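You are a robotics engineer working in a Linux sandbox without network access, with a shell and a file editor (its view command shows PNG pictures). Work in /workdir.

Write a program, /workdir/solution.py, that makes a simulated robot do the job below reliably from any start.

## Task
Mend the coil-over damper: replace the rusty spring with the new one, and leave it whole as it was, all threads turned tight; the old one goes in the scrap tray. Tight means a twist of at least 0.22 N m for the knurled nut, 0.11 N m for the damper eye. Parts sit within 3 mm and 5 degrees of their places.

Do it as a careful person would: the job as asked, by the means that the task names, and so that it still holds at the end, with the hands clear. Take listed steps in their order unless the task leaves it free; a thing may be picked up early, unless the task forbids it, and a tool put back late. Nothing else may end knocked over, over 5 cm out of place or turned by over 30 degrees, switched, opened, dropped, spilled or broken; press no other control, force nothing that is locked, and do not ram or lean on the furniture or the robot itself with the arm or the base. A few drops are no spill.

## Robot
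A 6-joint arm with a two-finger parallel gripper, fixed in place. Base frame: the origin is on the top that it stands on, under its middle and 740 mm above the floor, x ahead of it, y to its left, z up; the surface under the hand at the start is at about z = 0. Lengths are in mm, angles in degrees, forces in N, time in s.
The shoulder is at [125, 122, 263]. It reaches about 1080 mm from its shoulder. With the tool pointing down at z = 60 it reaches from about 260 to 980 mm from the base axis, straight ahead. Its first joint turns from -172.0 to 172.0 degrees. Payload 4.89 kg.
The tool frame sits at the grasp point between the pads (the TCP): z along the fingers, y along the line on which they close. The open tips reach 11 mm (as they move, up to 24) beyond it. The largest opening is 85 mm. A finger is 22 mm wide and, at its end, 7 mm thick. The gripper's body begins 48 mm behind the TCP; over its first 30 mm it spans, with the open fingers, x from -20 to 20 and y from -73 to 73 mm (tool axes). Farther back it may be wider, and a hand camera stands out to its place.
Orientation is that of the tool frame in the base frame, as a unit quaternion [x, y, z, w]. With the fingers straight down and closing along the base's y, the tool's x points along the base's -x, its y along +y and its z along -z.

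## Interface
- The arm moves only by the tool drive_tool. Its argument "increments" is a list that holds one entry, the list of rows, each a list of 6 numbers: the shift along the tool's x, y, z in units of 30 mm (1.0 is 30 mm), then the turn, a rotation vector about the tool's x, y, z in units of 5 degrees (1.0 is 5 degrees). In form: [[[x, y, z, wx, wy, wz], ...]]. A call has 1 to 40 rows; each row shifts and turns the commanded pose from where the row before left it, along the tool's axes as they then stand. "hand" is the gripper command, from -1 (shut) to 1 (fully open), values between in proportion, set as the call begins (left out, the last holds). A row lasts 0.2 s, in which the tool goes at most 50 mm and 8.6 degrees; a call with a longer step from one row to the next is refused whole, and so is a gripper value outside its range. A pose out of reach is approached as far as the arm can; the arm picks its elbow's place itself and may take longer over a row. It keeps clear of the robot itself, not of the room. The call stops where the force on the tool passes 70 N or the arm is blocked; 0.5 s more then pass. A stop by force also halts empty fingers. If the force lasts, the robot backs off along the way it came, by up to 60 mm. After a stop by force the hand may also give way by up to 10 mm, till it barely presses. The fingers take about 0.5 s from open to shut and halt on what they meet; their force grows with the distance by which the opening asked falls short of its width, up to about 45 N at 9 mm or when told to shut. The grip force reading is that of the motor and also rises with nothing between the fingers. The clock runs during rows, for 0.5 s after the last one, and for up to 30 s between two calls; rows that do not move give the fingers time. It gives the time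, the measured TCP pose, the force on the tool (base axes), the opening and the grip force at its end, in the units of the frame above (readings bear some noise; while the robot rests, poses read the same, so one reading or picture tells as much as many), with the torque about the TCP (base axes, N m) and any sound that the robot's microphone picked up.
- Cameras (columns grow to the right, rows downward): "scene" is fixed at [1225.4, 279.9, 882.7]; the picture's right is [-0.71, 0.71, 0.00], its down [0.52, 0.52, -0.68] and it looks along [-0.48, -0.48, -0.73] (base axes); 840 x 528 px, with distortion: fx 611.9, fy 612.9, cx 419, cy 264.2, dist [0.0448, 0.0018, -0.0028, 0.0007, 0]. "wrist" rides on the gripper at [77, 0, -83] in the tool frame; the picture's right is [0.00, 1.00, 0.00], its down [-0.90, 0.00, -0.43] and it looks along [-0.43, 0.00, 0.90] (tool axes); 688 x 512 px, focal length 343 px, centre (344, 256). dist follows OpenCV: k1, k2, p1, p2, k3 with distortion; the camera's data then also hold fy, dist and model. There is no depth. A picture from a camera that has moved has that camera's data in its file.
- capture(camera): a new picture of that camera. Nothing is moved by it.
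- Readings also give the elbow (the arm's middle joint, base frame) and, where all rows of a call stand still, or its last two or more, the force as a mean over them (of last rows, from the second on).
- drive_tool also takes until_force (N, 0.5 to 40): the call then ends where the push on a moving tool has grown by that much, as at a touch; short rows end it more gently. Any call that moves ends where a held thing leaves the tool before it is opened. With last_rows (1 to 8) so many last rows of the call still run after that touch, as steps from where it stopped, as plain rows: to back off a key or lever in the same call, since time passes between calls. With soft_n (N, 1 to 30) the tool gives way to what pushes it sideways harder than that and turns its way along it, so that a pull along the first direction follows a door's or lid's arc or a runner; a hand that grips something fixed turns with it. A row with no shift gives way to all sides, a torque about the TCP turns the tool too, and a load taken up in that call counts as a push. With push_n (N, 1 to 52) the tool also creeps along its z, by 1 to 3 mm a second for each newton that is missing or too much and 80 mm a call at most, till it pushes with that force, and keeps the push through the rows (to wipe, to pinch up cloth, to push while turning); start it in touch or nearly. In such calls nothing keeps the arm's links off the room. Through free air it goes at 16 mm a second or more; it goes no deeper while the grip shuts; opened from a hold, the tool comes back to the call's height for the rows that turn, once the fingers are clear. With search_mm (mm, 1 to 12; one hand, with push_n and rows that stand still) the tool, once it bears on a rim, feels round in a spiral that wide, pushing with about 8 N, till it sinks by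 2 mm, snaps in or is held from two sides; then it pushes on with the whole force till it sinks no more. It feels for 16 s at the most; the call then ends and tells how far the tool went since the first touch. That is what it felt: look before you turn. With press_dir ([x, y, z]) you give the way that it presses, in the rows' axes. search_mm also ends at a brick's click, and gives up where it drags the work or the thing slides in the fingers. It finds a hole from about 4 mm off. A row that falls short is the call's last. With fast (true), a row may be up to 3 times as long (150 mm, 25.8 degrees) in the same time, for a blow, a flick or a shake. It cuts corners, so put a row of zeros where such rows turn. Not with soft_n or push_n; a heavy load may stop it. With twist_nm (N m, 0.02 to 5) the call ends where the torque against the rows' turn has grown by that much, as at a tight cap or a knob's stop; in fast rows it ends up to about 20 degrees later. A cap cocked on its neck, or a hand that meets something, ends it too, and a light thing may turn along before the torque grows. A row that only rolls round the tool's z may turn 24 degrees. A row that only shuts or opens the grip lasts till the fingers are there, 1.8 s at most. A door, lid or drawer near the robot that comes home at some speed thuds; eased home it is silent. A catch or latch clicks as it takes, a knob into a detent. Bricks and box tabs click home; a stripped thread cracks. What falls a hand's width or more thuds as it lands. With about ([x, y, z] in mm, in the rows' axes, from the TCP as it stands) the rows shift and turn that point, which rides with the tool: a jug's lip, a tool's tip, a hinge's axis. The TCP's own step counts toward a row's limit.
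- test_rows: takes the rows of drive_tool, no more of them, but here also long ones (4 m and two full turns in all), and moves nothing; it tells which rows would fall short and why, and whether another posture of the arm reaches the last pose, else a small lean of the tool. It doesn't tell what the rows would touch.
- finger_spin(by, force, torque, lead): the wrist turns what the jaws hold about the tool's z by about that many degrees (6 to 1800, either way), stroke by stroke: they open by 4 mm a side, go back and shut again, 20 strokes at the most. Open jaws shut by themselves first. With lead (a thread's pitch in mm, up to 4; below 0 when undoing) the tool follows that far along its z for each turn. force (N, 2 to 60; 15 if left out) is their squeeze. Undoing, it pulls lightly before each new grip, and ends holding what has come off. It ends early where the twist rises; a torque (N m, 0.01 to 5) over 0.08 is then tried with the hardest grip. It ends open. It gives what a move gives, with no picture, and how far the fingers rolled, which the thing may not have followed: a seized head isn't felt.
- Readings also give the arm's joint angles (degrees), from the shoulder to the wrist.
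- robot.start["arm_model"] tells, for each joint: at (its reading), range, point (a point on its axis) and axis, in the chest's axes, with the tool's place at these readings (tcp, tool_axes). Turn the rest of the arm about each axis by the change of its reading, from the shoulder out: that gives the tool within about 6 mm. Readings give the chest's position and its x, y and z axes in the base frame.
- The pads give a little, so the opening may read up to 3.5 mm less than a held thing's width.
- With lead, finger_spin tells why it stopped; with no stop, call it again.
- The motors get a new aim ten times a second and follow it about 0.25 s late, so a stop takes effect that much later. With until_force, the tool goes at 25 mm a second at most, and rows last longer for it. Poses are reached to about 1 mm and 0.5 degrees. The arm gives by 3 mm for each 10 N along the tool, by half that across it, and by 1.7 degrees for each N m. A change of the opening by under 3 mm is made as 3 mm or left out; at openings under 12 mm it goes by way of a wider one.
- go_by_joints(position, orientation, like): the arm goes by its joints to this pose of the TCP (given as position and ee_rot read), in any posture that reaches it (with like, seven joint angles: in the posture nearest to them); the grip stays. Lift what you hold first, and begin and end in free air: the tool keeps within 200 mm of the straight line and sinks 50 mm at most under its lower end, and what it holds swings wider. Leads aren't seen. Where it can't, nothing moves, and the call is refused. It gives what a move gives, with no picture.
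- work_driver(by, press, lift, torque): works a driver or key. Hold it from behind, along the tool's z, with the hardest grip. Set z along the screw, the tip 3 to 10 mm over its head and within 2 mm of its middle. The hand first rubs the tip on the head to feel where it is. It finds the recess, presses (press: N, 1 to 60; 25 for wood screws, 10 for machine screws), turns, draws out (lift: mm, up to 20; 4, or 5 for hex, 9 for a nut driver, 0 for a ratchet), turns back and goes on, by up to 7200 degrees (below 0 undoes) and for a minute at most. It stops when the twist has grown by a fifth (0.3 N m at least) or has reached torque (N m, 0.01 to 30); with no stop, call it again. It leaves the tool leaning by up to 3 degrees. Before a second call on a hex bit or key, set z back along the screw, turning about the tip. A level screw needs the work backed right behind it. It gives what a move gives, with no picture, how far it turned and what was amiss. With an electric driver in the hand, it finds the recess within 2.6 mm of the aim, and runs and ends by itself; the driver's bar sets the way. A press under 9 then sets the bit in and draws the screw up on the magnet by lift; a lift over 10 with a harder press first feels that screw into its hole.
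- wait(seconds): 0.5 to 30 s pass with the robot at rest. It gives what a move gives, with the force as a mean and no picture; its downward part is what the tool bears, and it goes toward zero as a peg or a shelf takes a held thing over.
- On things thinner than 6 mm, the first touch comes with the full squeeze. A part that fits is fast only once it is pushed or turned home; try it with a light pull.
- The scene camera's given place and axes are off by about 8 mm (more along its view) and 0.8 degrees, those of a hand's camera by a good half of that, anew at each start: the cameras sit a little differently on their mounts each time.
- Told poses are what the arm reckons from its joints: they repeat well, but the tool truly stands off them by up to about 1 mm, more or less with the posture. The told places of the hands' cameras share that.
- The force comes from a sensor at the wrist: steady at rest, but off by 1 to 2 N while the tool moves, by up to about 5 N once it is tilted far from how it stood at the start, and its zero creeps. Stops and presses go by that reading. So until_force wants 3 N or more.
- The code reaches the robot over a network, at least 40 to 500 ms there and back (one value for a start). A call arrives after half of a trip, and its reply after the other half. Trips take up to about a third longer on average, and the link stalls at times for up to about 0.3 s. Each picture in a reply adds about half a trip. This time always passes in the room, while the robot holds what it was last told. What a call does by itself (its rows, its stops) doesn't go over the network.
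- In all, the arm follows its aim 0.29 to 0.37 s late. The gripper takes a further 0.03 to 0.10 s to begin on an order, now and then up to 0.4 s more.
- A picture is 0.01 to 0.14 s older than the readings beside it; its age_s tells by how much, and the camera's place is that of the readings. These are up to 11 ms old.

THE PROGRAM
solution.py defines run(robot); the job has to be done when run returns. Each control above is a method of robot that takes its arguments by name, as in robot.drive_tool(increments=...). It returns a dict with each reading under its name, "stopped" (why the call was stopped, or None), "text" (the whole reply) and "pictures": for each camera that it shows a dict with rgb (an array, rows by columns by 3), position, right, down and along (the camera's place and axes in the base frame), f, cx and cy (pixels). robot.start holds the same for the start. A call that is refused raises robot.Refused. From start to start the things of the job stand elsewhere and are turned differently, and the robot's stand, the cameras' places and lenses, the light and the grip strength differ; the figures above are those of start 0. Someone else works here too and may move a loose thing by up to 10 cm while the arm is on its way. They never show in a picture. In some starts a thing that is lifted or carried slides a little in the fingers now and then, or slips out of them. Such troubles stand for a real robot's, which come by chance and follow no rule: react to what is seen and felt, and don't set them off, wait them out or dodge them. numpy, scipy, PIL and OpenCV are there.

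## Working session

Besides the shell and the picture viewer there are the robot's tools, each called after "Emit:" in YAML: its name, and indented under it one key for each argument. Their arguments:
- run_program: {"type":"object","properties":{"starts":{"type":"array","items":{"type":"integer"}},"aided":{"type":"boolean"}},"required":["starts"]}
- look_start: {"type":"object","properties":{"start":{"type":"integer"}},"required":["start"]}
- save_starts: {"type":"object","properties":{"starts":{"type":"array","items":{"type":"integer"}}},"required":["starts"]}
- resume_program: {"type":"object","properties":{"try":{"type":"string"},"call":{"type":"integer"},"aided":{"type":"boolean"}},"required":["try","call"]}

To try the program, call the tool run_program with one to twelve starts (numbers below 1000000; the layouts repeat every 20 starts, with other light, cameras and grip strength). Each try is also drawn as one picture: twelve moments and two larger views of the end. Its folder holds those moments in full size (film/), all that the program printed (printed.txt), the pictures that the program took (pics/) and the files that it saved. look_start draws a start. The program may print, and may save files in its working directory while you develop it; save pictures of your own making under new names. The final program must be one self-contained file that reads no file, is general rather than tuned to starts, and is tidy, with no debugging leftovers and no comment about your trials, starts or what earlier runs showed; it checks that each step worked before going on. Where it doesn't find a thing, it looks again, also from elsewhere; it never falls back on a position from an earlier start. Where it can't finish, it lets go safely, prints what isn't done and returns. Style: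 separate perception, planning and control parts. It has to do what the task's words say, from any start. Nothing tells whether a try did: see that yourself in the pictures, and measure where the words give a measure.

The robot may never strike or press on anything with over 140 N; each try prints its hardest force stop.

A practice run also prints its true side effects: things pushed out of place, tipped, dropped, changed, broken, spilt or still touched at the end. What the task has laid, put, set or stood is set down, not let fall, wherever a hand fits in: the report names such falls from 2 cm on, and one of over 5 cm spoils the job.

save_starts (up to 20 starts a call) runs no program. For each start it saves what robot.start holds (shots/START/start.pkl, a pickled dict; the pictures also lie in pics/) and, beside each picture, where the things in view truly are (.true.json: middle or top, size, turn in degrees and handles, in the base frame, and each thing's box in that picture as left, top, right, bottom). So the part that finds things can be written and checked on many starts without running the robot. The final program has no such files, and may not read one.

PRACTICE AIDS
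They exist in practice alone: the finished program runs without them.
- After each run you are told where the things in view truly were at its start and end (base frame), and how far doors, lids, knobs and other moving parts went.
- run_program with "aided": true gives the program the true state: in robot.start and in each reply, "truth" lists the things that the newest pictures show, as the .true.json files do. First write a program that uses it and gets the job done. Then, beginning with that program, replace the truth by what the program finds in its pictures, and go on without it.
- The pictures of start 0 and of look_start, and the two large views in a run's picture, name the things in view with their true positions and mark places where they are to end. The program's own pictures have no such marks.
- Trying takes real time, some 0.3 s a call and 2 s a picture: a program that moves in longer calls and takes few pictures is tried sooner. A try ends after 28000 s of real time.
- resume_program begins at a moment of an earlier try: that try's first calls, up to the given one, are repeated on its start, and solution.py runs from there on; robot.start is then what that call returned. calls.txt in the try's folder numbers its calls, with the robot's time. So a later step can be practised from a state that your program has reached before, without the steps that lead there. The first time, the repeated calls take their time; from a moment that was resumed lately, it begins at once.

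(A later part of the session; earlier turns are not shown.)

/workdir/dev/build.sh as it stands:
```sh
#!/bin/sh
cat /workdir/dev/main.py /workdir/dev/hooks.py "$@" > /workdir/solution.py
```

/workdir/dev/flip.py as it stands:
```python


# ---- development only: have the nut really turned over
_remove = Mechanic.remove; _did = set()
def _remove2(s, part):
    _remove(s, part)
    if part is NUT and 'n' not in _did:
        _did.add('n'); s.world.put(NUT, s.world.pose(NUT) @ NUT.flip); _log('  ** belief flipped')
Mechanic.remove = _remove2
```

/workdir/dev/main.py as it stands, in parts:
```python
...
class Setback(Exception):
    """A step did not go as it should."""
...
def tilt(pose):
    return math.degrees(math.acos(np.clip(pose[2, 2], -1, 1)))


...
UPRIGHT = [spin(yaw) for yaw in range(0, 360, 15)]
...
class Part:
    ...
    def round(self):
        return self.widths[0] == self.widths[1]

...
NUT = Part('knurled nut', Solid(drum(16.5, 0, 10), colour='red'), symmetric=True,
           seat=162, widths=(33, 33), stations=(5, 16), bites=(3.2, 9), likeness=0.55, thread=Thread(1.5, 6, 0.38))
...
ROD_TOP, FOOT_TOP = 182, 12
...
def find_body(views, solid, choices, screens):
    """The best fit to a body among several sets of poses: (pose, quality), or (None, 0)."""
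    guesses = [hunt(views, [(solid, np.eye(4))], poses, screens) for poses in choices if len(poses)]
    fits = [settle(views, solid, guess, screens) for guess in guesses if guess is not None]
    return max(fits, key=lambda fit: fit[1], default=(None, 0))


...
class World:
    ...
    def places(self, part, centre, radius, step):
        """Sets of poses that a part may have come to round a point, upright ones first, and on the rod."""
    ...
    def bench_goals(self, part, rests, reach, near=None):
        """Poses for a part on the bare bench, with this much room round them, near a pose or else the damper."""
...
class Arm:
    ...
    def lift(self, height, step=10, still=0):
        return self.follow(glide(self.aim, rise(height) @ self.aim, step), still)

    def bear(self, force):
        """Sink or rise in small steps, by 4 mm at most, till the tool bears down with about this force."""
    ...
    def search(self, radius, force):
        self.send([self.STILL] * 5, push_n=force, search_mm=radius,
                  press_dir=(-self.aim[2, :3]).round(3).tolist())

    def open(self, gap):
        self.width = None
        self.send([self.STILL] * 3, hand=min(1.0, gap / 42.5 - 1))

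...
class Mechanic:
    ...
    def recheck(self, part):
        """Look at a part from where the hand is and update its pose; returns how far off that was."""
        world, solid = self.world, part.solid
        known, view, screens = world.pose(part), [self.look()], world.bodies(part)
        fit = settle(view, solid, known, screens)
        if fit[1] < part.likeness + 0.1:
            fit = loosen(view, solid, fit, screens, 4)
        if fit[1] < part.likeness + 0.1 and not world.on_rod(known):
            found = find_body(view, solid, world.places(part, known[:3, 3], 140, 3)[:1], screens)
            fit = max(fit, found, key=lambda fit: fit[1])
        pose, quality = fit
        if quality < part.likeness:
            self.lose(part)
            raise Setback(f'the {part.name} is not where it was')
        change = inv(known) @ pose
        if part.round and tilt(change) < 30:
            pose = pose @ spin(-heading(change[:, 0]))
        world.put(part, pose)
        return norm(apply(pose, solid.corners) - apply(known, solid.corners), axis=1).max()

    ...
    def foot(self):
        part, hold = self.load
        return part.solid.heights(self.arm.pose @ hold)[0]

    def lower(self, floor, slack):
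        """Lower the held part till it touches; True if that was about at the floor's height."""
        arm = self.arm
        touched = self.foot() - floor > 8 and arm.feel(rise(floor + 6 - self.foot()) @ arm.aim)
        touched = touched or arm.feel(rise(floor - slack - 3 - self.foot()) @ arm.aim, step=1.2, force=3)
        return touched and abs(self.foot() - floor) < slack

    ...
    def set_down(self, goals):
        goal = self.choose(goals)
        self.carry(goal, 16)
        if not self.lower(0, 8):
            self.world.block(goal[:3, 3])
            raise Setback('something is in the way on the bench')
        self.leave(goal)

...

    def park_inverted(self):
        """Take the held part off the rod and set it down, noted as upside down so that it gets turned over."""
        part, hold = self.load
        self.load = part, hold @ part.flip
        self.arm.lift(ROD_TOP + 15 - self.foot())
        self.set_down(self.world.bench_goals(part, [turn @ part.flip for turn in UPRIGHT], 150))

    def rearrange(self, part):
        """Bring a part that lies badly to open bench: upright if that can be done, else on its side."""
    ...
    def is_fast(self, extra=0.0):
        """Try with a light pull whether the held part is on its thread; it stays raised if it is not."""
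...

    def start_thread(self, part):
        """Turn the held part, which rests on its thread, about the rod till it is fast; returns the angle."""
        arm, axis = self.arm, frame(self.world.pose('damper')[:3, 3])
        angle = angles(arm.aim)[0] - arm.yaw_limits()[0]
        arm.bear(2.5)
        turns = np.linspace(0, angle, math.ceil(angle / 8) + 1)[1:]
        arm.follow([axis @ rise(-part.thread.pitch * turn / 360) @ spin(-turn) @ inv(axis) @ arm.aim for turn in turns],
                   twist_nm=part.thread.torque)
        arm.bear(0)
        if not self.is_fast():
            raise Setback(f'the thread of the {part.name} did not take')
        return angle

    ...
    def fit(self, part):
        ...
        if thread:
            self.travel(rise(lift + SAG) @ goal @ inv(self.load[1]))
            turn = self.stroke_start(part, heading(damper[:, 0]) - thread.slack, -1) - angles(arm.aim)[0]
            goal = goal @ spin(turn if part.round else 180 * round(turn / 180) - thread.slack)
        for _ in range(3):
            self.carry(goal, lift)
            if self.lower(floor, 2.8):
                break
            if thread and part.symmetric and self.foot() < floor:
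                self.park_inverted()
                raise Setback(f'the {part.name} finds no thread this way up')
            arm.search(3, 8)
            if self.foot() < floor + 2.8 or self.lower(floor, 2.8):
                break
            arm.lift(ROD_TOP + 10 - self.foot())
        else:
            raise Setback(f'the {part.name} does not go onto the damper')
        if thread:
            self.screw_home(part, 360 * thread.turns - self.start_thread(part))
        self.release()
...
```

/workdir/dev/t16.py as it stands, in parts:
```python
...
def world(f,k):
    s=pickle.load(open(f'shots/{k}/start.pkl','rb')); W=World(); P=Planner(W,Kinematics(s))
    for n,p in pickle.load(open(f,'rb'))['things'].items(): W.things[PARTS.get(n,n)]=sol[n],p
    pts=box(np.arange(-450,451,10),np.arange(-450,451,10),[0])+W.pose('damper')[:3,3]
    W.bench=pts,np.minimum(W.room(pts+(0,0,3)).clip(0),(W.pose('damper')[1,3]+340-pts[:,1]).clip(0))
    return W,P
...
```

```bash
cd /workdir && grep -n -B22 -A3 '!! start_thread' runs/019_start8/log.txt | cut -c1-230; grep -v '^      #' runs/019_start8/log.txt | sed -n '250,298p;313,345p' | cut -c1-175;  grep -n -B14 -A3 'did not close' runs/019_start8/log.txt | cut -c1-200 | head -40
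```

```text
691-      #389 t=691.6 rows=6 {'until_force': 4} p=[463.3, -682.6, 202.6] yaw=92.8 lean=[0.0, -0.5] F=[0.2, 0.3, 0.1] T=0.03 Z=0.005 gap=33.1 
692-      #390 t=694.2 rows=12 {'until_force': 3} p=[463.0, -682.9, 194.7] yaw=92.8 lean=[0.1, -0.4] F=[0.1, 0.4, 0.1] T=0.0 Z=0.005 gap=33.1 ["stopped in row 10: the force on the tool changed by as much as was asked; the commande
693-  lower(knurled nut) -> True [0.0s] TRUE [463.0, -683.0, 175.0] yaw 112.0 tilt 180 err [-0.2, 0.4, -0.3] foot 169.6
694-      #391 t=695.7 rows=4 {} p=[463.0, -682.9, 194.8] yaw=92.8 lean=[0.0, -0.5] F=[-0.01, 0.15, -0.07] T=0.02 Z=0.005 gap=33.1 
695-      #392 t=697.3 rows=4 {} p=[463.0, -682.9, 194.6] yaw=92.8 lean=[0.1, -0.4] F=[-0.11, 0.58, 2.27] T=0.01 Z=0.005 gap=33.1 
696-      #393 t=698.8 rows=4 {} p=[463.1, -682.6, 193.4] yaw=92.8 lean=[0.0, -0.5] F=[0.05, 0.3, 0.01] T=0.03 Z=0.005 gap=33.1 
697-      #394 t=700.3 rows=4 {} p=[463.2, -682.7, 192.7] yaw=92.8 lean=[0.0, -0.5] F=[0.12, 0.33, -0.05] T=0.03 Z=0.005 gap=33.1 
698-      #395 t=701.8 rows=4 {} p=[463.3, -682.7, 192.7] yaw=92.8 lean=[0.0, -0.5] F=[0.1, 0.27, 0.04] T=0.02 Z=0.005 gap=33.1 
699-      #396 t=703.4 rows=4 {} p=[463.3, -682.5, 191.7] yaw=92.8 lean=[0.0, -0.5] F=[0.22, 0.26, -0.09] T=0.04 Z=0.005 gap=33.1 
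700-      #397 t=704.9 rows=4 {} p=[463.3, -682.5, 191.7] yaw=92.8 lean=[0.0, -0.5] F=[0.24, 0.3, -0.03] T=0.03 Z=0.005 gap=33.1 
701-      #398 t=706.4 rows=4 {} p=[463.2, -682.7, 190.9] yaw=92.8 lean=[0.0, -0.5] F=[0.36, 0.2, -0.09] T=0.01 Z=0.005 gap=33.1 
702-      #399 t=715.1 rows=40 {'twist_nm': 0.38} p=[463.4, -682.5, 190.8] yaw=-223.2 lean=[0.4, -0.3] F=[0.2, 0.3, -0.5] T=0.01 Z=0.005 gap=33.1 
703-      #400 t=716.1 rows=1 {'twist_nm': 0.38} p=[463.4, -682.5, 190.5] yaw=-231.1 lean=[0.3, -0.3] F=[0.3, 0.1, -0.5] T=0.02 Z=0.005 gap=33.1 
704-      #401 t=717.6 rows=4 {} p=[463.4, -682.5, 190.5] yaw=-231.1 lean=[0.3, -0.3] F=[0.5, 0.08, -0.23] T=0.02 Z=0.005 gap=33.1 
705-      #402 t=719.1 rows=4 {} p=[463.4, -682.5, 190.5] yaw=-231.1 lean=[0.3, -0.3] F=[0.45, 0.09, -0.23] T=0.01 Z=0.005 gap=33.1 
706-      #403 t=720.7 rows=4 {} p=[463.6, -682.4, 189.6] yaw=-231.1 lean=[0.3, -0.3] F=[0.41, 0.16, -0.38] T=0.0 Z=0.005 gap=33.1 
707-      #404 t=722.2 rows=4 {} p=[463.6, -682.4, 189.6] yaw=-231.1 lean=[0.3, -0.3] F=[0.41, 0.17, -0.42] T=0.01 Z=0.005 gap=33.1 
708-      #405 t=723.7 rows=4 {} p=[463.4, -682.3, 188.3] yaw=-231.1 lean=[0.3, -0.3] F=[0.52, 0.02, -0.43] T=0.0 Z=0.005 gap=33.1 
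709-      #406 t=725.3 rows=4 {} p=[463.3, -682.3, 188.3] yaw=-231.1 lean=[0.3, -0.3] F=[0.54, 0.01, -0.47] T=0.0 Z=0.005 gap=33.1 
710-      #407 t=726.8 rows=4 {} p=[463.4, -682.4, 187.3] yaw=-231.1 lean=[0.3, -0.3] F=[0.43, -0.11, -0.33] T=0.01 Z=0.005 gap=33.1 
711-      #408 t=728.3 rows=4 {} p=[463.4, -682.4, 187.3] yaw=-231.1 lean=[0.3, -0.3] F=[0.42, -0.07, -0.31] T=0.01 Z=0.005 gap=33.1 
712-      #409 t=729.8 rows=4 {} p=[463.5, -682.6, 189.2] yaw=-231.1 lean=[0.3, -0.3] F=[0.48, 0.17, -0.45] T=0.0 Z=0.005 gap=33.1 
713:  !! start_thread: the thread of the knurled nut did not take
714-  !! fit: the thread of the knurled nut did not take
715-== recover () at call 409
716-      #410 t=731.4 rows=4 {} p=[463.4, -682.3, 192.0] yaw=-231.1 lean=[0.3, -0.3] F=[0.13, 0.03, -0.59] T=0.0 Z=0.005 gap=33.1 
  settle() -> (<[618.5, -840.7, -0.0] head 135.7 tilt 0.0>, 0.77) [0.0s]
  find_tray() -> None [0.0s]
  track_tray() -> False [0.1s]
  settle() -> (<[308.4, -773.6, 0.0] head -40.1 tilt 0.0>, 1.00) [0.0s]
== inspect (knurled nut, [568.2, -521.4, 5.0]) at call 320
  settle() -> (<[567.5, -520.6, -0.0] head -0.2 tilt 0.0>, 0.92) [0.0s]
  settle() -> (<[566.9, -527.1, 16.5] head -179.5 tilt 90.0>, 0.39) [0.0s]
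  find_body() -> (<[567.5, -520.6, -0.0] head -0.2 tilt 0.0>, 0.92) [0.2s]
  settle() -> (<[567.8, -521.0, -0.1] head -0.7 tilt 9.5>, 0.90) [0.0s]
  inspect(knurled nut) -> True [0.4s] TRUE [568.0, -521.0, 5.0] yaw -36.0 tilt 180 err [-0.5, 0.4, -0.0]
  transfer(knurled nut) -> Plan(tool=<[567.5, -520.6, 24.9] yaw -60 lean [-0.0, -0.0]> gap=59) [0.0s]
  transfer(knurled nut) -> Plan(tool=<[567.5, -520.6, 24.9] yaw -60 lean [-0.0, -0.0]> gap=59) [0.0s]
  settle() -> (<[567.3, -520.5, -0.0] head -2.0 tilt 0.0>, 1.00) [0.0s]
  recheck(knurled nut) -> 0.21 [0.0s] TRUE [568.0, -521.0, 5.0] yaw -36.0 tilt 180 err [-0.7, 0.5, -0.0]
  transfer(knurled nut) -> Plan(tool=<[567.3, -520.5, 24.9] yaw -60 lean [-0.0, 0.0]> gap=59) [0.0s]
  settle() -> (<[567.6, -520.4, -0.0] head -0.7 tilt 0.0>, 0.96) [0.0s]
  recheck(knurled nut) -> 0.28 [0.0s] TRUE [568.0, -521.0, 5.0] yaw -36.0 tilt 180 err [-0.4, 0.6, -0.0]
  measure_hold(knurled nut) -> <[0.1, -0.1, 23.7] yaw 90 lean [-1.0, 0.0]> [0.0s]
  check_hold(knurled nut) -> None [0.0s] TRUE [567.0, -521.0, 30.0] yaw -36.0 tilt 180 err [0.1, 0.4, 0.1]
  take(knurled nut) -> None [0.2s] TRUE [567.0, -521.0, 30.0] yaw -36.0 tilt 180 err [0.1, 0.4, 0.1]
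  choose(knurled nut) -> <[463.2, -682.2, 171.0] head -165.4 tilt 0.0> [0.0s] TRUE [567.0, -521.0, 30.0] yaw -36.0 tilt 180 err [0.1, 0.4, 0.1]
  measure_hold(knurled nut) -> <[0.1, -0.1, 23.8] yaw 90 lean [-1.0, 0.0]> [0.0s]
  check_hold(knurled nut) -> None [0.0s] TRUE [464.0, -682.0, 220.0] yaw 117.0 tilt 179 err [-0.5, -0.2, 0.5]
  measure_hold(knurled nut) -> <[0.2, -0.1, 23.6] yaw 90 lean [-1.0, 0.0]> [0.0s]
  check_hold(knurled nut) -> None [0.0s] TRUE [464.0, -682.0, 196.0] yaw 117.0 tilt 179 err [-0.1, -0.0, 0.3]
  carry(knurled nut) -> None [0.1s] TRUE [464.0, -682.0, 196.0] yaw 117.0 tilt 179 err [-0.1, -0.0, 0.4]
  lower(knurled nut) -> True [0.0s] TRUE [463.0, -682.0, 175.0] yaw 117.0 tilt 179 err [0.7, 0.1, 0.2] foot 170.1
  start_thread(knurled nut) -> 323.80 [0.0s] TRUE [463.0, -682.0, 171.0] yaw 153.0 tilt 179 err [0.4, 0.3, 0.3]
  !! screw_home: the fingers did not close on the part
  !! fit: the fingers did not close on the part
== recover () at call 360
  recover() -> None [0.0s]
== fit (knurled nut) at call 364
  settle() -> (<[619.9, -839.3, -0.0] head 135.0 tilt 0.0>, 0.99) [0.0s]
  track_tray() -> False [0.0s]
  settle() -> (<[309.1, -772.0, 0.0] head -40.0 tilt 0.0>, 1.00) [0.0s]
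== inspect (knurled nut, [463.2, -682.2, 167.0]) at call 366
  settle() -> (<[463.1, -681.9, 162.0] head 133.1 tilt 0.0>, 0.92) [0.0s]
  find_body() -> (<[463.1, -681.9, 162.0] head 133.1 tilt 0.0>, 0.92) [0.3s]
  settle() -> (<[462.3, -681.7, 163.6] head 135.1 tilt 17.2>, 0.81) [0.0s]
  inspect(knurled nut) -> True [0.5s] TRUE [463.0, -682.0, 167.0] yaw 151.0 tilt 180 err [0.1, 0.1, -0.0]
  transfer(knurled nut) -> Plan(tool=<[463.1, -681.9, 186.9] yaw -62 lean [-0.0, -0.0]> gap=59) [0.0s]
  transfer(knurled nut) -> Plan(tool=<[463.1, -681.9, 186.9] yaw -62 lean [-0.0, -0.0]> gap=59) [0.0s]
  transfer(knurled nut) -> Plan(tool=<[463.1, -681.9, 186.9] yaw -62 lean [-0.0, -0.0]> gap=59) [0.0s]
== unscrew (knurled nut) at call 374
  unscrew(knurled nut) -> <[0.0, 0.0, 24.9] yaw 0 lean [-0.0, 0.0]> [0.0s] TRUE [463.0, -682.0, 170.0] yaw 112.0 tilt 180 err [0.1, 0.1, -1.6]
  measure_hold(knurled nut) -> <[-0.0, 0.0, 24.9] yaw 0 lean [-0.0, -0.0]> [0.0s]
  check_hold(knurled nut) -> None [0.0s] TRUE [463.0, -682.0, 203.0] yaw 112.0 tilt 180 err [-0.1, 0.2, -0.6]
  take(knurled nut) -> None [0.1s] TRUE [463.0, -682.0, 203.0] yaw 112.0 tilt 180 err [-0.1, 0.2, -0.6]
== fit (knurled nut) at call 416
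  settle() -> (<[619.8, -840.3, -0.0] head 134.7 tilt 0.0>, 0.97) [0.0s]
  track_tray() -> False [0.0s]
  settle() -> (<[310.7, -773.3, 0.0] head -40.0 tilt 0.0>, 0.93) [0.0s]
== inspect (knurled nut, [333.3, -611.9, 5.0]) at call 418
  settle() -> (<[333.0, -611.7, 0.0] head 0.9 tilt 0.0>, 0.97) [0.0s]
  settle() -> (<[332.9, -607.5, 16.5] head -13.1 tilt 90.0>, 0.40) [0.0s]
  find_body() -> (<[333.0, -611.7, 0.0] head 0.9 tilt 0.0>, 0.97) [0.2s]
  settle() -> (<[333.4, -612.0, 0.1] head 2.0 tilt 7.7>, 0.94) [0.0s]
  inspect(knurled nut) -> True [0.4s] TRUE [333.0, -612.0, 5.0] yaw -47.0 tilt 180 err [0.0, 0.3, 0.0]
  transfer(knurled nut) -> Plan(tool=<[333.0, -611.7, 24.9] yaw -74 lean [0.0, -0.0]> gap=59) [0.1s]
  transfer(knurled nut) -> Plan(tool=<[333.0, -611.7, 24.9] yaw -74 lean [0.0, -0.0]> gap=59) [0.0s]
  settle() -> (<[332.9, -611.3, 0.0] head 1.2 tilt 0.0>, 1.00) [0.0s]
  recheck(knurled nut) -> 0.36 [0.0s] TRUE [333.0, -612.0, 5.0] yaw -47.0 tilt 180 err [-0.1, 0.7, 0.0]
  transfer(knurled nut) -> Plan(tool=<[332.9, -611.3, 24.9] yaw -74 lean [0.0, 0.0]> gap=59) [0.0s]
  settle() -> (<[333.0, -611.5, 0.0] head 1.5 tilt 0.0>, 0.93) [0.0s]
  recheck(knurled nut) -> 0.16 [0.0s] TRUE [333.0, -612.0, 5.0] yaw -47.0 tilt 180 err [-0.0, 0.5, 0.0]
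  measure_hold(knurled nut) -> <[1.2, 0.0, 25.0] yaw 90 lean [-1.0, -0.0]> [0.0s]
  check_hold(knurled nut) -> None [0.0s] TRUE [332.0, -612.0, 30.0] yaw -47.0 tilt 180 err [0.2, 1.0, 0.7]
  take(knurled nut) -> None [0.3s] TRUE [332.0, -612.0, 30.0] yaw -47.0 tilt 180 err [0.2, 1.0, 0.7]
  choose(knurled nut) -> <[463.2, -682.2, 171.0] head -165.4 tilt 0.0> [0.0s] TRUE [332.0, -612.0, 30.0] yaw -47.0 tilt 180 err [0.2, 1.0, 0.7]
  measure_hold(knurled nut) -> <[0.7, -0.0, 25.3] yaw 90 lean [-1.0, 0.0]> [0.0s]
  check_hold(knurled nut) -> None [0.0s] TRUE [463.0, -682.0, 221.0] yaw 109.0 tilt 179 err [-0.4, -0.4, -0.0]
  measure_hold(knurled nut) -> <[0.6, 0.0, 25.6] yaw 90 lean [-0.0, 0.0]> [0.0s]
  check_hold(knurled nut) -> None [0.0s] TRUE [463.0, -682.0, 196.0] yaw 109.0 tilt 179 err [-0.3, -0.1, -0.1]
  carry(knurled nut) -> None [0.1s] TRUE [463.0, -682.0, 197.0] yaw 109.0 tilt 179 err [-0.4, -0.4, 0.0]
  lower(knurled nut) -> False [0.0s] TRUE [463.0, -682.0, 170.0] yaw 109.0 tilt 179 err [-0.2, -0.8, 0.3] foot 165.3
  choose(knurled nut) -> <[573.2, -522.2, 10.0] yaw 30 lean [-0.0, 0.0]> [0.0s] TRUE [463.0, -682.0, 202.0] yaw 109.0 tilt 179 err [-0.4, -0.6, 0.0]
  measure_hold(knurled nut) -> <[0.6, -0.0, 15.3] head -90.0 tilt 0.4> [0.0s]
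  check_hold(knurled nut) -> None [0.0s] TRUE [574.0, -522.0, 46.0] yaw -44.0 tilt 180 err [-0.3, -0.0, -0.3]
  measure_hold(knurled nut) -> <[0.8, -0.2, 15.2] head -90.0 tilt 0.6> [0.0s]
  check_hold(knurled nut) -> None [0.0s] TRUE [574.0, -522.0, 20.0] yaw -44.0 tilt 180 err [-0.6, 0.2, 0.6]
  carry(knurled nut) -> None [0.2s] TRUE [574.0, -523.0, 20.0] yaw -44.0 tilt 179 err [-0.7, 0.3, 0.4]
623-      #348 t=602.8 rows=4 {} p=[463.4, -682.3, 191.0] yaw=92.6 lean=[-0.1, 0.9] F=[0.15, 0.32, -0.23] T=0.0 Z=-0.011 gap=33.5 
624-      #349 t=604.4 rows=4 {} p=[463.4, -682.3, 191.0] yaw=92.6 lean=[-0.1, 0.9] F=[0.15, 0.32, -0.19] T=0.02 Z=-0.011 gap=33.5 
625-      #350 t=613.1 rows=40 {'twist_nm': 0.38} p=[463.6, -682.0, 190.0] yaw=-223.3 lean=[-0.4, 0.5] F=[1.6, -1.9, -0.5] T=0.01 Z=-0.011 gap=33.5 
626-      #351 t=614.0 rows=1 {'twist_nm': 0.38} p=[463.8, -682.1, 190.0] yaw=-231.4 lean=[-0.7, 0.6] F=[2.1, -2.2, -0.3] T=0.01 Z=-0.011 gap=33.5 
627-      #352 t=615.5 rows=4 {} p=[463.8, -682.1, 190.0] yaw=-231.4 lean=[-0.7, 0.6] F=[1.91, -2.09, -0.16] T=0.0 Z=-0.011 gap=33.5 
628-      #353 t=617.1 rows=4 {} p=[463.7, -682.1, 190.0] yaw=-231.4 lean=[-0.7, 0.6] F=[1.78, -2.14, -0.16] T=0.01 Z=-0.011 gap=33.5 
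629-      #354 t=618.6 rows=4 {} p=[463.5, -681.9, 189.3] yaw=-231.4 lean=[-0.7, 0.6] F=[1.35, -1.86, 0.88] T=0.01 Z=-0.011 gap=33.5 
630-      #355 t=620.1 rows=4 {} p=[463.5, -682.0, 190.4] yaw=-231.4 lean=[-0.7, 0.6] F=[2.04, -2.99, -1.95] T=0.0 Z=-0.011 gap=33.5 
631-      #356 t=621.0 rows=1 {} p=[463.5, -681.9, 189.9] yaw=-231.4 lean=[-0.7, 0.6] F=[1.4, -1.9, 1.1] T=0.01 Z=-0.011 gap=33.5 
632-  start_thread(knurled nut) -> 323.80 [0.0s] TRUE [463.0, -682.0, 171.0] yaw 153.0 tilt 179 err [0.4, 0.3, 0.3]
633-      #357 t=622.6 rows=3 {'hand': 0.10588235294117654} p=[463.4, -681.2, 189.0] yaw=-231.4 lean=[-0.7, 1.1] F=[0.55, -0.06, 0.13] T=0.03 Z=-0.011 gap=46.8 
634-      #358 t=626.3 rows=15 {} p=[463.3, -681.3, 188.8] yaw=92.9 lean=[-0.7, 0.8] F=[0.4, 0.6, -0.2] T=0.02 Z=-0.000 gap=46.8 
635-      #359 t=627.6 rows=3 {} p=[463.2, -681.0, 193.6] yaw=92.9 lean=[-0.0, 0.3] F=[0.0, 0.5, -0.5] T=-0.02 Z=-0.000 gap=46.8 
636-      #360 t=629.5 rows=4 {'hand': -1.0} p=[463.2, -681.4, 197.1] yaw=92.8 lean=[-0.0, 0.2] F=[-0.17, 1.2, 4.41] T=-0.05 Z=-0.005 gap=7.2 
637:  !! screw_home: the fingers did not close on the part
638:  !! fit: the fingers did not close on the part
639-== recover () at call 360
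640-      #362 t=636.1 rows=3 {'hand': -0.5482352941176472} p=[463.2, -681.4, 197.0] yaw=92.8 lean=[-0.0, 0.2] F=[0.32, 0.01, -0.39] T=0.0 Z=-0.005 gap=19.1 
641-      #363 t=637.6 rows=4 {} p=[463.3, -681.4, 294.1] yaw=92.8 lean=[-0.0, 0.2] F=[0.3, 0.3, -0.1] T=0.0 Z=-0.005 gap=19.1 
```

```bash
cd /workdir && grep -v '^      #' runs/019_start5/log.txt | sed -n '53,70p;158,200p' | cut -c1-175;  grep -n -B8 '!! recheck' runs/019_start12/log.txt runs/019_start5/log.txt | grep picture
```

```text
  find_tray() -> None [0.1s]
  track_tray() -> False [0.1s]
  settle() -> (<[684.8, -313.1, 0.0] head 15.1 tilt 0.0>, 0.95) [0.0s]
== inspect (knurled nut, [779.9, -5.2, 5.0]) at call 149
  settle() -> (<[777.8, -3.9, -0.0] head -0.9 tilt 0.0>, 0.95) [0.0s]
  settle() -> (<[781.2, -8.6, 16.5] head -131.9 tilt 90.0>, 0.40) [0.0s]
  find_body() -> (<[777.8, -3.9, -0.0] head -0.9 tilt 0.0>, 0.95) [0.2s]
  settle() -> (<[777.9, -4.1, -0.0] head -1.3 tilt 3.7>, 0.96) [0.0s]
  inspect(knurled nut) -> True [0.4s] TRUE [779.0, -4.0, 5.0] yaw 142.0 tilt 0 err [-1.2, 0.1, -0.0]
  remove(knurled nut) -> None [1.1s] TRUE [779.0, -4.0, 5.0] yaw 142.0 tilt 0 err [-1.2, 0.1, -0.0]
  ** belief flipped
== remove (spring retainer) at call 153
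  transfer(spring retainer) -> Plan(tool=<[809.7, -154.8, 172.4] yaw -16 lean [0.0, -0.0]> gap=79) [0.1s]
  transfer(spring retainer) -> Plan(tool=<[809.7, -154.8, 172.4] yaw -16 lean [0.0, -0.0]> gap=79) [0.0s]
  settle() -> (<[809.7, -154.6, 146.0] head 179.0 tilt 0.0>, 0.99) [0.0s]
  recheck(spring retainer) -> 0.17 [0.0s] TRUE [810.0, -155.0, 154.0] yaw -180.0 tilt 0 err [-0.3, 0.4, -0.0]
  transfer(spring retainer) -> Plan(tool=<[809.7, -154.6, 172.4] yaw -16 lean [-0.0, 0.0]> gap=79) [0.0s]
  settle() -> (<[809.7, -154.8, 146.0] head 178.1 tilt 0.0>, 0.97) [0.0s]
  transfer(knurled nut) -> Plan(tool=<[768.2, -1.2, 25.9] yaw -16 lean [43.0, -12.0]> gap=59) [0.2s]
  transfer(knurled nut) -> Plan(tool=<[768.2, -1.2, 25.9] yaw -16 lean [43.0, -12.0]> gap=59) [0.2s]
  settle() -> (<[776.9, -3.8, 10.0] yaw -180 lean [-0.0, 0.0]>, 0.99) [0.0s]
  recheck(knurled nut) -> 0.84 [0.0s] TRUE [779.0, -4.0, 5.0] yaw 142.0 tilt 0 err [-2.1, 0.2, -0.0]
  transfer(knurled nut) -> Plan(tool=<[767.3, -1.0, 25.9] yaw -16 lean [43.0, -12.0]> gap=59) [0.2s]
  settle() -> (<[777.1, -4.1, 10.0] yaw -182 lean [-0.0, 0.0]>, 0.94) [0.0s]
  recheck(knurled nut) -> 0.35 [0.0s] TRUE [779.0, -4.0, 5.0] yaw 142.0 tilt 0 err [-1.9, -0.1, -0.0]
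  measure_hold(knurled nut) -> <[4.7, -0.1, 18.0] head -90.0 tilt 46.6> [0.0s]
  check_hold(knurled nut) -> None [0.0s] TRUE [779.0, -5.0, 29.0] yaw 143.0 tilt 0 err [-2.4, 0.7, 0.5]
  take(knurled nut) -> None [0.6s] TRUE [779.0, -5.0, 29.0] yaw 143.0 tilt 0 err [-2.4, 0.7, 0.5]
  choose(knurled nut) -> <[813.3, 31.7, 16.5] head -135.0 tilt 90.0> [0.0s] TRUE [779.0, -5.0, 29.0] yaw 143.0 tilt 0 err [-2.4, 0.7, 0.5]
  measure_hold(knurled nut) -> <[5.8, -0.2, 18.6] head -90.0 tilt 49.9> [0.0s]
  check_hold(knurled nut) -> None [0.0s] TRUE [809.0, 35.0, 56.0] yaw 49.0 tilt 89 err [-0.0, 0.5, 1.8]
  measure_hold(knurled nut) -> <[5.7, -0.2, 18.6] head -90.0 tilt 50.1> [0.0s]
  check_hold(knurled nut) -> None [0.0s] TRUE [810.0, 34.0, 30.0] yaw 58.0 tilt 85 err [-0.5, 0.7, 2.3]
  carry(knurled nut) -> None [0.1s] TRUE [810.0, 34.0, 30.0] yaw 58.0 tilt 85 err [-0.6, 0.7, 2.3]
  lower(knurled nut) -> True [0.0s] TRUE [810.0, 35.0, 17.0] yaw 57.0 tilt 85 err [0.0, 0.3, 2.3] foot 2.8
  settle() -> (<[815.6, 29.6, 16.5] head -142.0 tilt 90.0>, 0.27) [0.0s]
  settle() -> (<[814.8, 29.0, 16.5] head -141.9 tilt 89.4>, 0.42) [0.0s]
  settle() -> (<[809.6, 20.4, -0.0] head -0.2 tilt 0.0>, 0.19) [0.0s]
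  find_body() -> (<[809.6, 20.4, -0.0] head -0.2 tilt 0.0>, 0.19) [0.0s]
  !! recheck: the knurled nut is not where it was
  !! rearrange: the knurled nut is not where it was
  !! fit: the knurled nut is not where it was
== recover () at call 251
  recover() -> None [0.0s]
== fit (knurled nut) at call 254
  settle() -> (<[1030.2, -155.9, -0.0] head 0.2 tilt 0.0>, 0.65) [0.0s]
  settle() -> (<[1030.3, -155.9, -0.0] head 0.1 tilt 0.0>, 0.62) [0.0s]
  find_tray() -> None [0.0s]
  track_tray() -> False [0.1s]
  settle() -> (<[684.8, -313.1, 0.0] head 15.2 tilt 0.0>, 1.00) [0.0s]
== inspect (knurled nut, [800.0, 25.3, 16.5]) at call 256
  settle() -> (<[802.4, 26.6, -0.0] head 0.1 tilt 0.0>, 0.27) [0.0s]
  settle() -> (<[805.1, 21.3, 16.5] head -135.1 tilt 90.0>, 1.00) [0.0s]
  find_body() -> (<[805.1, 21.3, 16.5] head -135.1 tilt 90.0>, 1.00) [0.2s]
  settle() -> (<[805.1, 21.3, 16.5] head -135.0 tilt 90.2>, 1.00) [0.0s]
  inspect(knurled nut) -> True [0.4s] TRUE [802.0, 25.0, 17.0] yaw -135.0 tilt 90 err [-0.4, -0.1, -0.5]
  transfer(knurled nut) -> None [0.0s]
== rearrange (knurled nut) at call 260
  transfer(knurled nut) -> Plan(tool=<[786.7, 39.7, 26.5] yaw -45 lean [32.0, -32.0]> gap=59) [0.9s]
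  transfer(knurled nut) -> Plan(tool=<[786.7, 39.7, 26.5] yaw -45 lean [32.0, -32.0]> gap=59) [0.9s]
  settle() -> (<[805.2, 21.6, 16.5] head -134.6 tilt 90.0>, 1.00) [0.0s]
runs/019_start12/log.txt-428-      #256 picture v051
runs/019_start5/log.txt-424-      #251 picture v049
```

```bash
cd /workdir && cat dev/pm.py | head -30; python dev/pm.py /tmp/a.png 2 1 - runs/019_start12/v050.pkl runs/019_start12/v051.pkl runs/019_start5/v048.pkl runs/019_start5/v049.pkl
python - <<'EOF'
import glob,re
out=[]
for f in sorted(glob.glob('/workdir/runs/01[4-9]*/log.txt')):
    L=open(f).read().split('\n'); z=None
    for i,l in enumerate(L):
        m=re.search(r'p=\[[-\d.]+, [-\d.]+, ([-\d.]+)\]',l)
        if m: z=float(m.group(1))
        if l.startswith('  lower(knurled') : foot=float(l.split('foot')[-1]); z0=z
        if l.startswith('  start_thread(knurled'):
            a=float(l.split('->')[1].split()[0]); out.append((round(foot+z-z0-(171-1.5*a/360),1),foot,f[14:25]))
print(sorted(out))
EOF
```

```text
import sys, pickle, numpy as np, cv2
def pm(files, out, cols=3, scale=1.0, crop=None):
    ims=[]
    for f in files:
        im=pickle.load(open(f,'rb'))['pic']['rgb'] if isinstance(f,str) else f
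        if crop: im=im[crop[1]:crop[3],crop[0]:crop[2]]
        im=cv2.resize(im,None,fx=scale,fy=scale,interpolation=cv2.INTER_AREA if scale<1 else cv2.INTER_CUBIC)
        ims.append(im)
    h=max(i.shape[0] for i in ims); w=max(i.shape[1] for i in ims)
    W=np.zeros((h*((len(ims)+cols-1)//cols),w*cols,3),np.uint8)
    for i,im in enumerate(ims): W[(i//cols)*h:(i//cols)*h+im.shape[0],(i%cols)*w:(i%cols)*w+im.shape[1]]=im
    cv2.imwrite(out,W[...,::-1])
if __name__=='__main__':
    crop=None if sys.argv[4]=='-' else list(map(int,sys.argv[4].split(',')))
    pm(sys.argv[5:],sys.argv[1],int(sys.argv[2]),float(sys.argv[3]),crop)
[(-3.5, 170.1, '019_start8/'), (-1.0, 170.5, '016_start42'), (-0.8, 170.3, '016_start43'), (-0.6, 170.5, '019_start19'), (-0.5, 170.5, '017_start64'), (-0.5, 170.6, '014_start36'), (-0.5, 170.7, '014_start38'), (-0.4, 170.5, '014_start21'), (-0.4, 170.5, '017_start53'), (-0.4, 170.6, '014_start23'), (-0.4, 170.6, '015_start33'), (-0.4, 170.7, '016_start58'), (-0.4, 170.8, '014_start20'), (-0.3, 170.9, '015_start31'), (-0.3, 171.0, '015_start39'), (-0.3, 171.0, '016_start54'), (-0.3, 171.2, '016_start44'), (-0.2, 170.7, '019_start0/'), (-0.2, 170.8, '015_start30'), (-0.2, 170.8, '017_start52'), (-0.2, 170.9, '014_start25'), (-0.2, 170.9, '016_start45'), (-0.2, 171.0, '016_start40'), (-0.1, 170.9, '017_start61'), (-0.1, 171.0, '019_start12'), (-0.1, 171.1, '017_start63'), (-0.1, 171.2, '015_start35'), (-0.1, 171.2, '016_start55'), (0.0, 171.2, '015_start34'), (0.1, 170.9, '014_start27'), (0.1, 171.1, '017_start62'), (0.2, 170.8, '017_start66'), (0.2, 171.0, '015_start47'), (0.2, 171.1, '017_start50'), (0.2, 171.2, '014_start24'), (0.2, 171.2, '014_start29'), (0.2, 173.0, '019_start17'), (0.3, 171.3, '019_start5/'), (0.3, 171.6, '017_start51'), (0.4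, 171.2, '015_start37'), (0.4, 171.4, '017_start60'), (0.4, 171.6, '015_start56'), (0.5, 171.1, '016_start41'), (0.5, 171.5, '014_start26'), (0.5, 171.5, '016_start57'), (0.6, 171.5, '015_start48'), (0.6, 171.6, '015_start32'), (0.6, 171.6, '016_start59'), (0.8, 171.7, '014_start22'), (0.8, 171.8, '015_start49'), (0.8, 171.9, '018_start19'), (0.8, 171.9, '019_start8/'), (0.9, 171.6, '017_start65'), (1.5, 172.9, '014_start28')]
```

View /tmp/a.png

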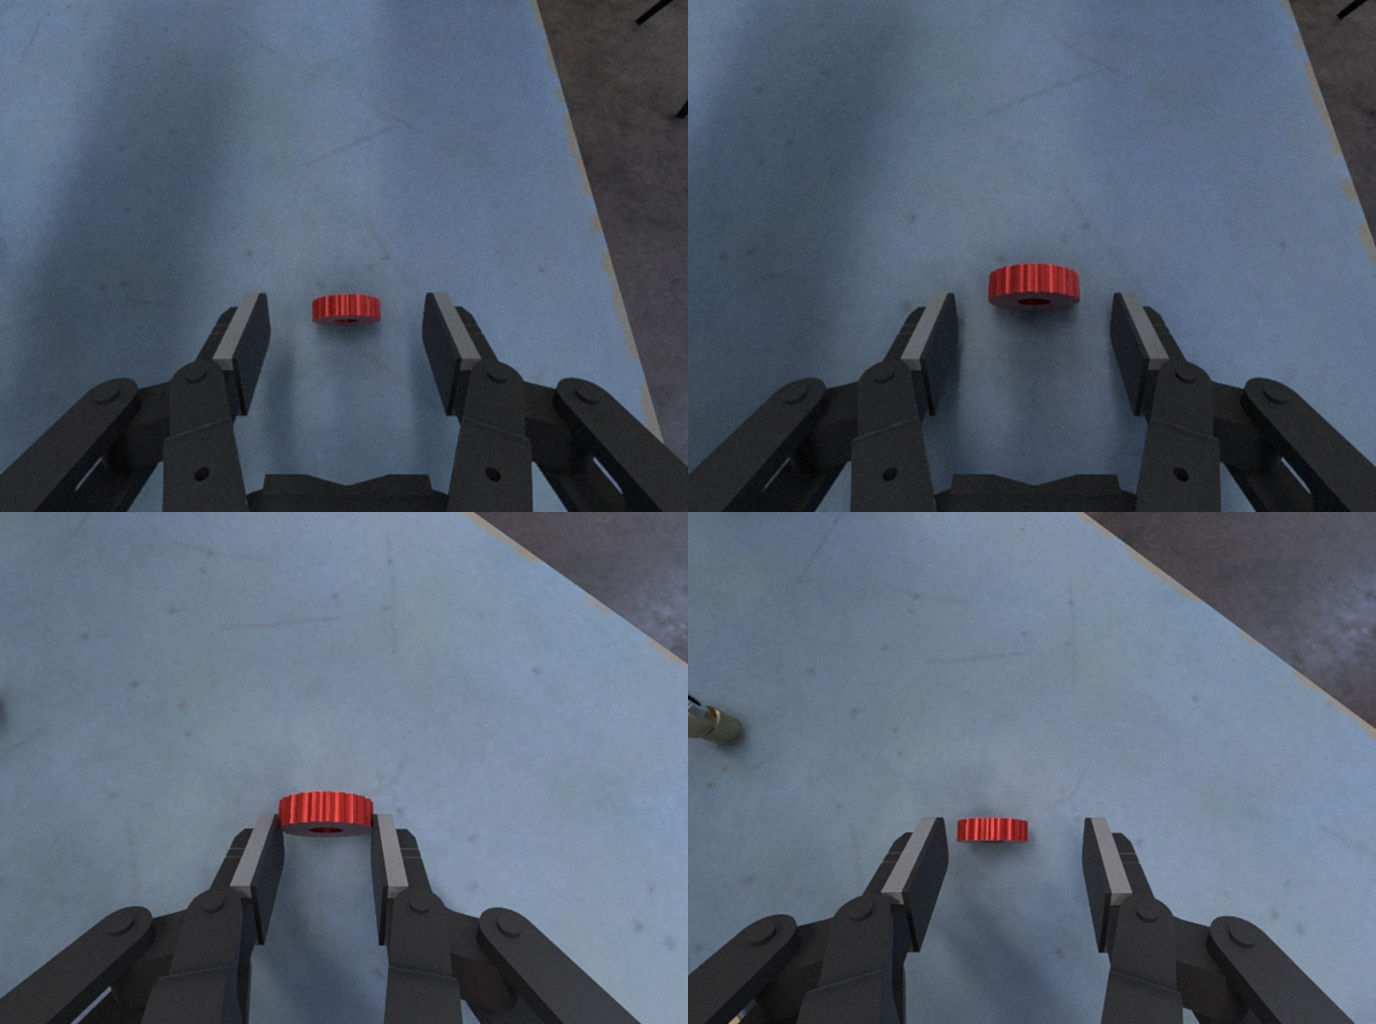

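```bash
cd /workdir && python - <<'EOF'
s=open('dev/main.py').read()
def rep(a,b):
    global s
    assert s.count(a)==1,(a,s.count(a))
    s=s.replace(a,b)
rep('''            found = find_body(view, solid, world.places(part, known[:3, 3], 140, 3)[:1], screens)
''','''            upright, lying, *_ = world.places(part, known[:3, 3], 140, 3)
            found = find_body(view, solid, [lying if 45 < tilt(known) < 135 else upright], screens)
''')
rep('''        change = inv(known) @ pose
        if part.round and tilt(change) < 30:
''','''        if part.symmetric and tilt(inv(known) @ pose) > 90:
            pose = pose @ part.flip
        change = inv(known) @ pose
        if part.round and tilt(change) < 30:
''')
rep('''    def park_inverted(self):
        """Take the held part off the rod and set it down, noted as upside down so that it gets turned over."""
        part, hold = self.load
        self.load = part, hold @ part.flip
        self.arm.lift(ROD_TOP + 15 - self.foot())
        self.set_down(self.world.bench_goals(part, [turn @ part.flip for turn in UPRIGHT], 150))

''','')
rep('''    def start_thread(self, part):
''','''    def check_way_up(self, foot):
        """The nut's ends look alike, but upside down it sinks past its thread. It is then parked to be turned over."""
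        part, hold = self.load
        if part is NUT and self.foot() < foot - 2.5:
            self.load = part, hold @ part.flip
            self.arm.lift(ROD_TOP + 15 - self.foot())
            self.set_down(self.world.bench_goals(part, [turn @ part.flip for turn in UPRIGHT], 150))
            raise Setback(f'the {part.name} finds no thread this way up')

    def start_thread(self, part):
''')
rep('''        arm.bear(0)
        if not self.is_fast():
''','''        arm.bear(0)
        self.check_way_up(part.seat + part.thread.pitch * (part.thread.turns - angle / 360))
        if not self.is_fast():
''')
rep('''            if thread and part.symmetric and self.foot() < floor:
                self.park_inverted()
                raise Setback(f'the {part.name} finds no thread this way up')
''','''            self.check_way_up(floor)
''')
open('dev/main.py','w').write(s)
EOF
awk 'length>120' dev/main.py; sh dev/build.sh dev/flip.py && python -c "import solution"
```

```text
(no output)
```

Emit:
run_program:
  starts: [8,5,12,3,14,10]
  aided: true

```text
start 8: the program ran to its end; ended at 865 s after 501 calls; force stops 0; side effects: none; picture: runs/020_start8/film.png
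truly, at the start (base frame, mm): new spring middle [265.0, -485.0, 45.0], turned -49.0 degrees; spring retainer middle [463.0, -682.0, 154.0], turned 135.0 degrees; knurled nut middle [463.0, -682.0, 167.0], turned 135.0 degrees; damper eye middle [463.0, -682.0, 194.0], turned 135.0 degrees; rusty spring middle [463.0, -682.0, 107.0], turned 135.0 degrees; scrap tray top [619.0, -838.0, 4.0], turned 135.0 degrees
truly, at the end (base frame, mm): new spring middle [463.0, -684.0, 107.0], turned -49.0 degrees; spring retainer middle [463.0, -683.0, 154.0], turned 135.0 degrees; knurled nut middle [463.0, -682.0, 167.0], turned -135.0 degrees; damper eye middle [463.0, -682.0, 194.0], turned 133.0 degrees; rusty spring middle [619.0, -838.0, 49.0], turned 150.0 degrees
Setback: the knurled nut finds no thread this way up.
The damper is mended and the rusty spring is scrapped.

start 5: the program ran to its end; ended at 838 s after 484 calls; force stops 0; side effects: none; picture: runs/020_start5/film.png
truly, at the start (base frame, mm): new spring middle [680.0, -186.0, 45.0], turned 88.0 degrees; spring retainer middle [810.0, -155.0, 154.0], turned 180.0 degrees; knurled nut middle [810.0, -155.0, 167.0], turned -180.0 degrees; damper eye middle [810.0, -155.0, 194.0], turned 180.0 degrees; rusty spring middle [810.0, -155.0, 107.0], turned 180.0 degrees; scrap tray top [1030.0, -155.0, 4.0], turned 180.0 degrees
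truly, at the end (base frame, mm): new spring middle [811.0, -155.0, 107.0], turned 77.0 degrees; spring retainer middle [810.0, -155.0, 154.0], turned 165.0 degrees; knurled nut middle [810.0, -155.0, 167.0], turned 37.0 degrees; damper eye middle [810.0, -155.0, 194.0], turned -179.0 degrees; rusty spring middle [1007.0, -154.0, 49.0], turned -180.0 degrees; scrap tray top [1030.0, -155.0, 4.0], turned -180.0 degrees; leaflet middle [712.0, -404.0, 133.0], turned -165.0 degrees
Setback: the part slipped out of the fingers.
Setback: the knurled nut has moved.
Setback: the fingers did not close on the part.
Setback: the part slipped out of the fingers.
The damper is mended and the rusty spring is scrapped.

start 12: the program ran to its end; ended at 1166 s after 625 calls; force stops 0; side effects: none; picture: runs/020_start12/film.png
truly, at the start (base frame, mm): new spring middle [790.0, -37.0, 45.0], turned 141.0 degrees; spring retainer middle [760.0, -155.0, 154.0], turned 180.0 degrees; knurled nut middle [760.0, -155.0, 167.0], turned -180.0 degrees; damper eye middle [760.0, -155.0, 194.0], turned 180.0 degrees; rusty spring middle [760.0, -155.0, 107.0], turned 180.0 degrees; scrap tray top [980.0, -155.0, 4.0], turned 180.0 degrees
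truly, at the end (base frame, mm): new spring middle [761.0, -155.0, 107.0], turned 125.0 degrees; spring retainer middle [760.0, -155.0, 154.0], turned 165.0 degrees; knurled nut middle [760.0, -155.0, 167.0], turned -99.0 degrees; damper eye middle [760.0, -155.0, 194.0], turned -180.0 degrees; rusty spring middle [983.0, -156.0, 49.0], turned -180.0 degrees; leaflet middle [638.0, -373.0, 133.0], turned 171.0 degrees
Setback: the knurled nut finds no thread this way up.
Setback: the knurled nut cannot be brought there as it is held.
Setback: the knurled nut finds no thread this way up.
Setback: the knurled nut is not where it was.
The damper is mended and the rusty spring is scrapped.

start 3: the program ran to its end; ended at 1013 s after 452 calls; force stops 0; side effects: none; picture: runs/020_start3/film.png
truly, at the start (base frame, mm): new spring middle [688.0, -204.0, 45.0], turned 62.0 degrees; spring retainer middle [810.0, -205.0, 154.0], turned 180.0 degrees; knurled nut middle [810.0, -205.0, 167.0], turned -180.0 degrees; damper eye middle [810.0, -205.0, 194.0], turned 180.0 degrees; rusty spring middle [810.0, -205.0, 107.0], turned 180.0 degrees; scrap tray top [1030.0, -205.0, 4.0], turned 180.0 degrees
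truly, at the end (base frame, mm): new spring middle [811.0, -205.0, 107.0], turned 65.0 degrees; spring retainer middle [810.0, -205.0, 154.0], turned 165.0 degrees; knurled nut middle [810.0, -205.0, 167.0], turned -61.0 degrees; damper eye middle [810.0, -205.0, 194.0], turned -178.0 degrees; rusty spring middle [1034.0, -205.0, 49.0], turned 166.0 degrees
Setback: the part slipped out of the fingers.
Setback: the thread of the damper eye did not take.
The damper is mended and the rusty spring is scrapped.

start 14: the program ran to its end; ended at 827 s after 443 calls; force stops 0; side effects: none; picture: runs/020_start14/film.png
truly, at the start (base frame, mm): new spring middle [667.0, -92.0, 45.0], turned 84.0 degrees; spring retainer middle [760.0, -155.0, 154.0], turned 180.0 degrees; knurled nut middle [760.0, -155.0, 167.0], turned -180.0 degrees; damper eye middle [760.0, -155.0, 194.0], turned 180.0 degrees; rusty spring middle [760.0, -155.0, 107.0], turned 180.0 degrees; scrap tray top [980.0, -155.0, 4.0], turned 180.0 degrees
truly, at the end (base frame, mm): new spring middle [759.0, -155.0, 107.0], turned 69.0 degrees; spring retainer middle [760.0, -155.0, 154.0], turned 163.0 degrees; knurled nut middle [760.0, -155.0, 167.0], turned -41.0 degrees; damper eye middle [760.0, -155.0, 194.0], turned 179.0 degrees; rusty spring middle [982.0, -156.0, 49.0], turned -179.0 degrees
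Setback: the knurled nut is not where it was.
The damper is mended and the rusty spring is scrapped.

start 10: the program ran to its end; ended at 758 s after 444 calls; force stops 0; side effects: none; picture: runs/020_start10/film.png
truly, at the start (base frame, mm): new spring middle [602.0, -58.0, 45.0], turned 106.0 degrees; spring retainer middle [810.0, -155.0, 154.0], turned 180.0 degrees; knurled nut middle [810.0, -155.0, 167.0], turned -180.0 degrees; damper eye middle [810.0, -155.0, 194.0], turned 180.0 degrees; rusty spring middle [810.0, -155.0, 107.0], turned 180.0 degrees; scrap tray top [1030.0, -155.0, 4.0], turned 180.0 degrees
truly, at the end (base frame, mm): new spring middle [810.0, -154.0, 107.0], turned 99.0 degrees; spring retainer middle [810.0, -155.0, 154.0], turned 165.0 degrees; knurled nut middle [810.0, -155.0, 167.0], turned -84.0 degrees; damper eye middle [810.0, -155.0, 194.0], turned -178.0 degrees; rusty spring middle [1008.0, -157.0, 49.0], turned 180.0 degrees; scrap tray top [1030.0, -155.0, 4.0], turned -180.0 degrees
Setback: the knurled nut cannot be brought there as it is held.
The damper is mended and the rusty spring is scrapped.
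```

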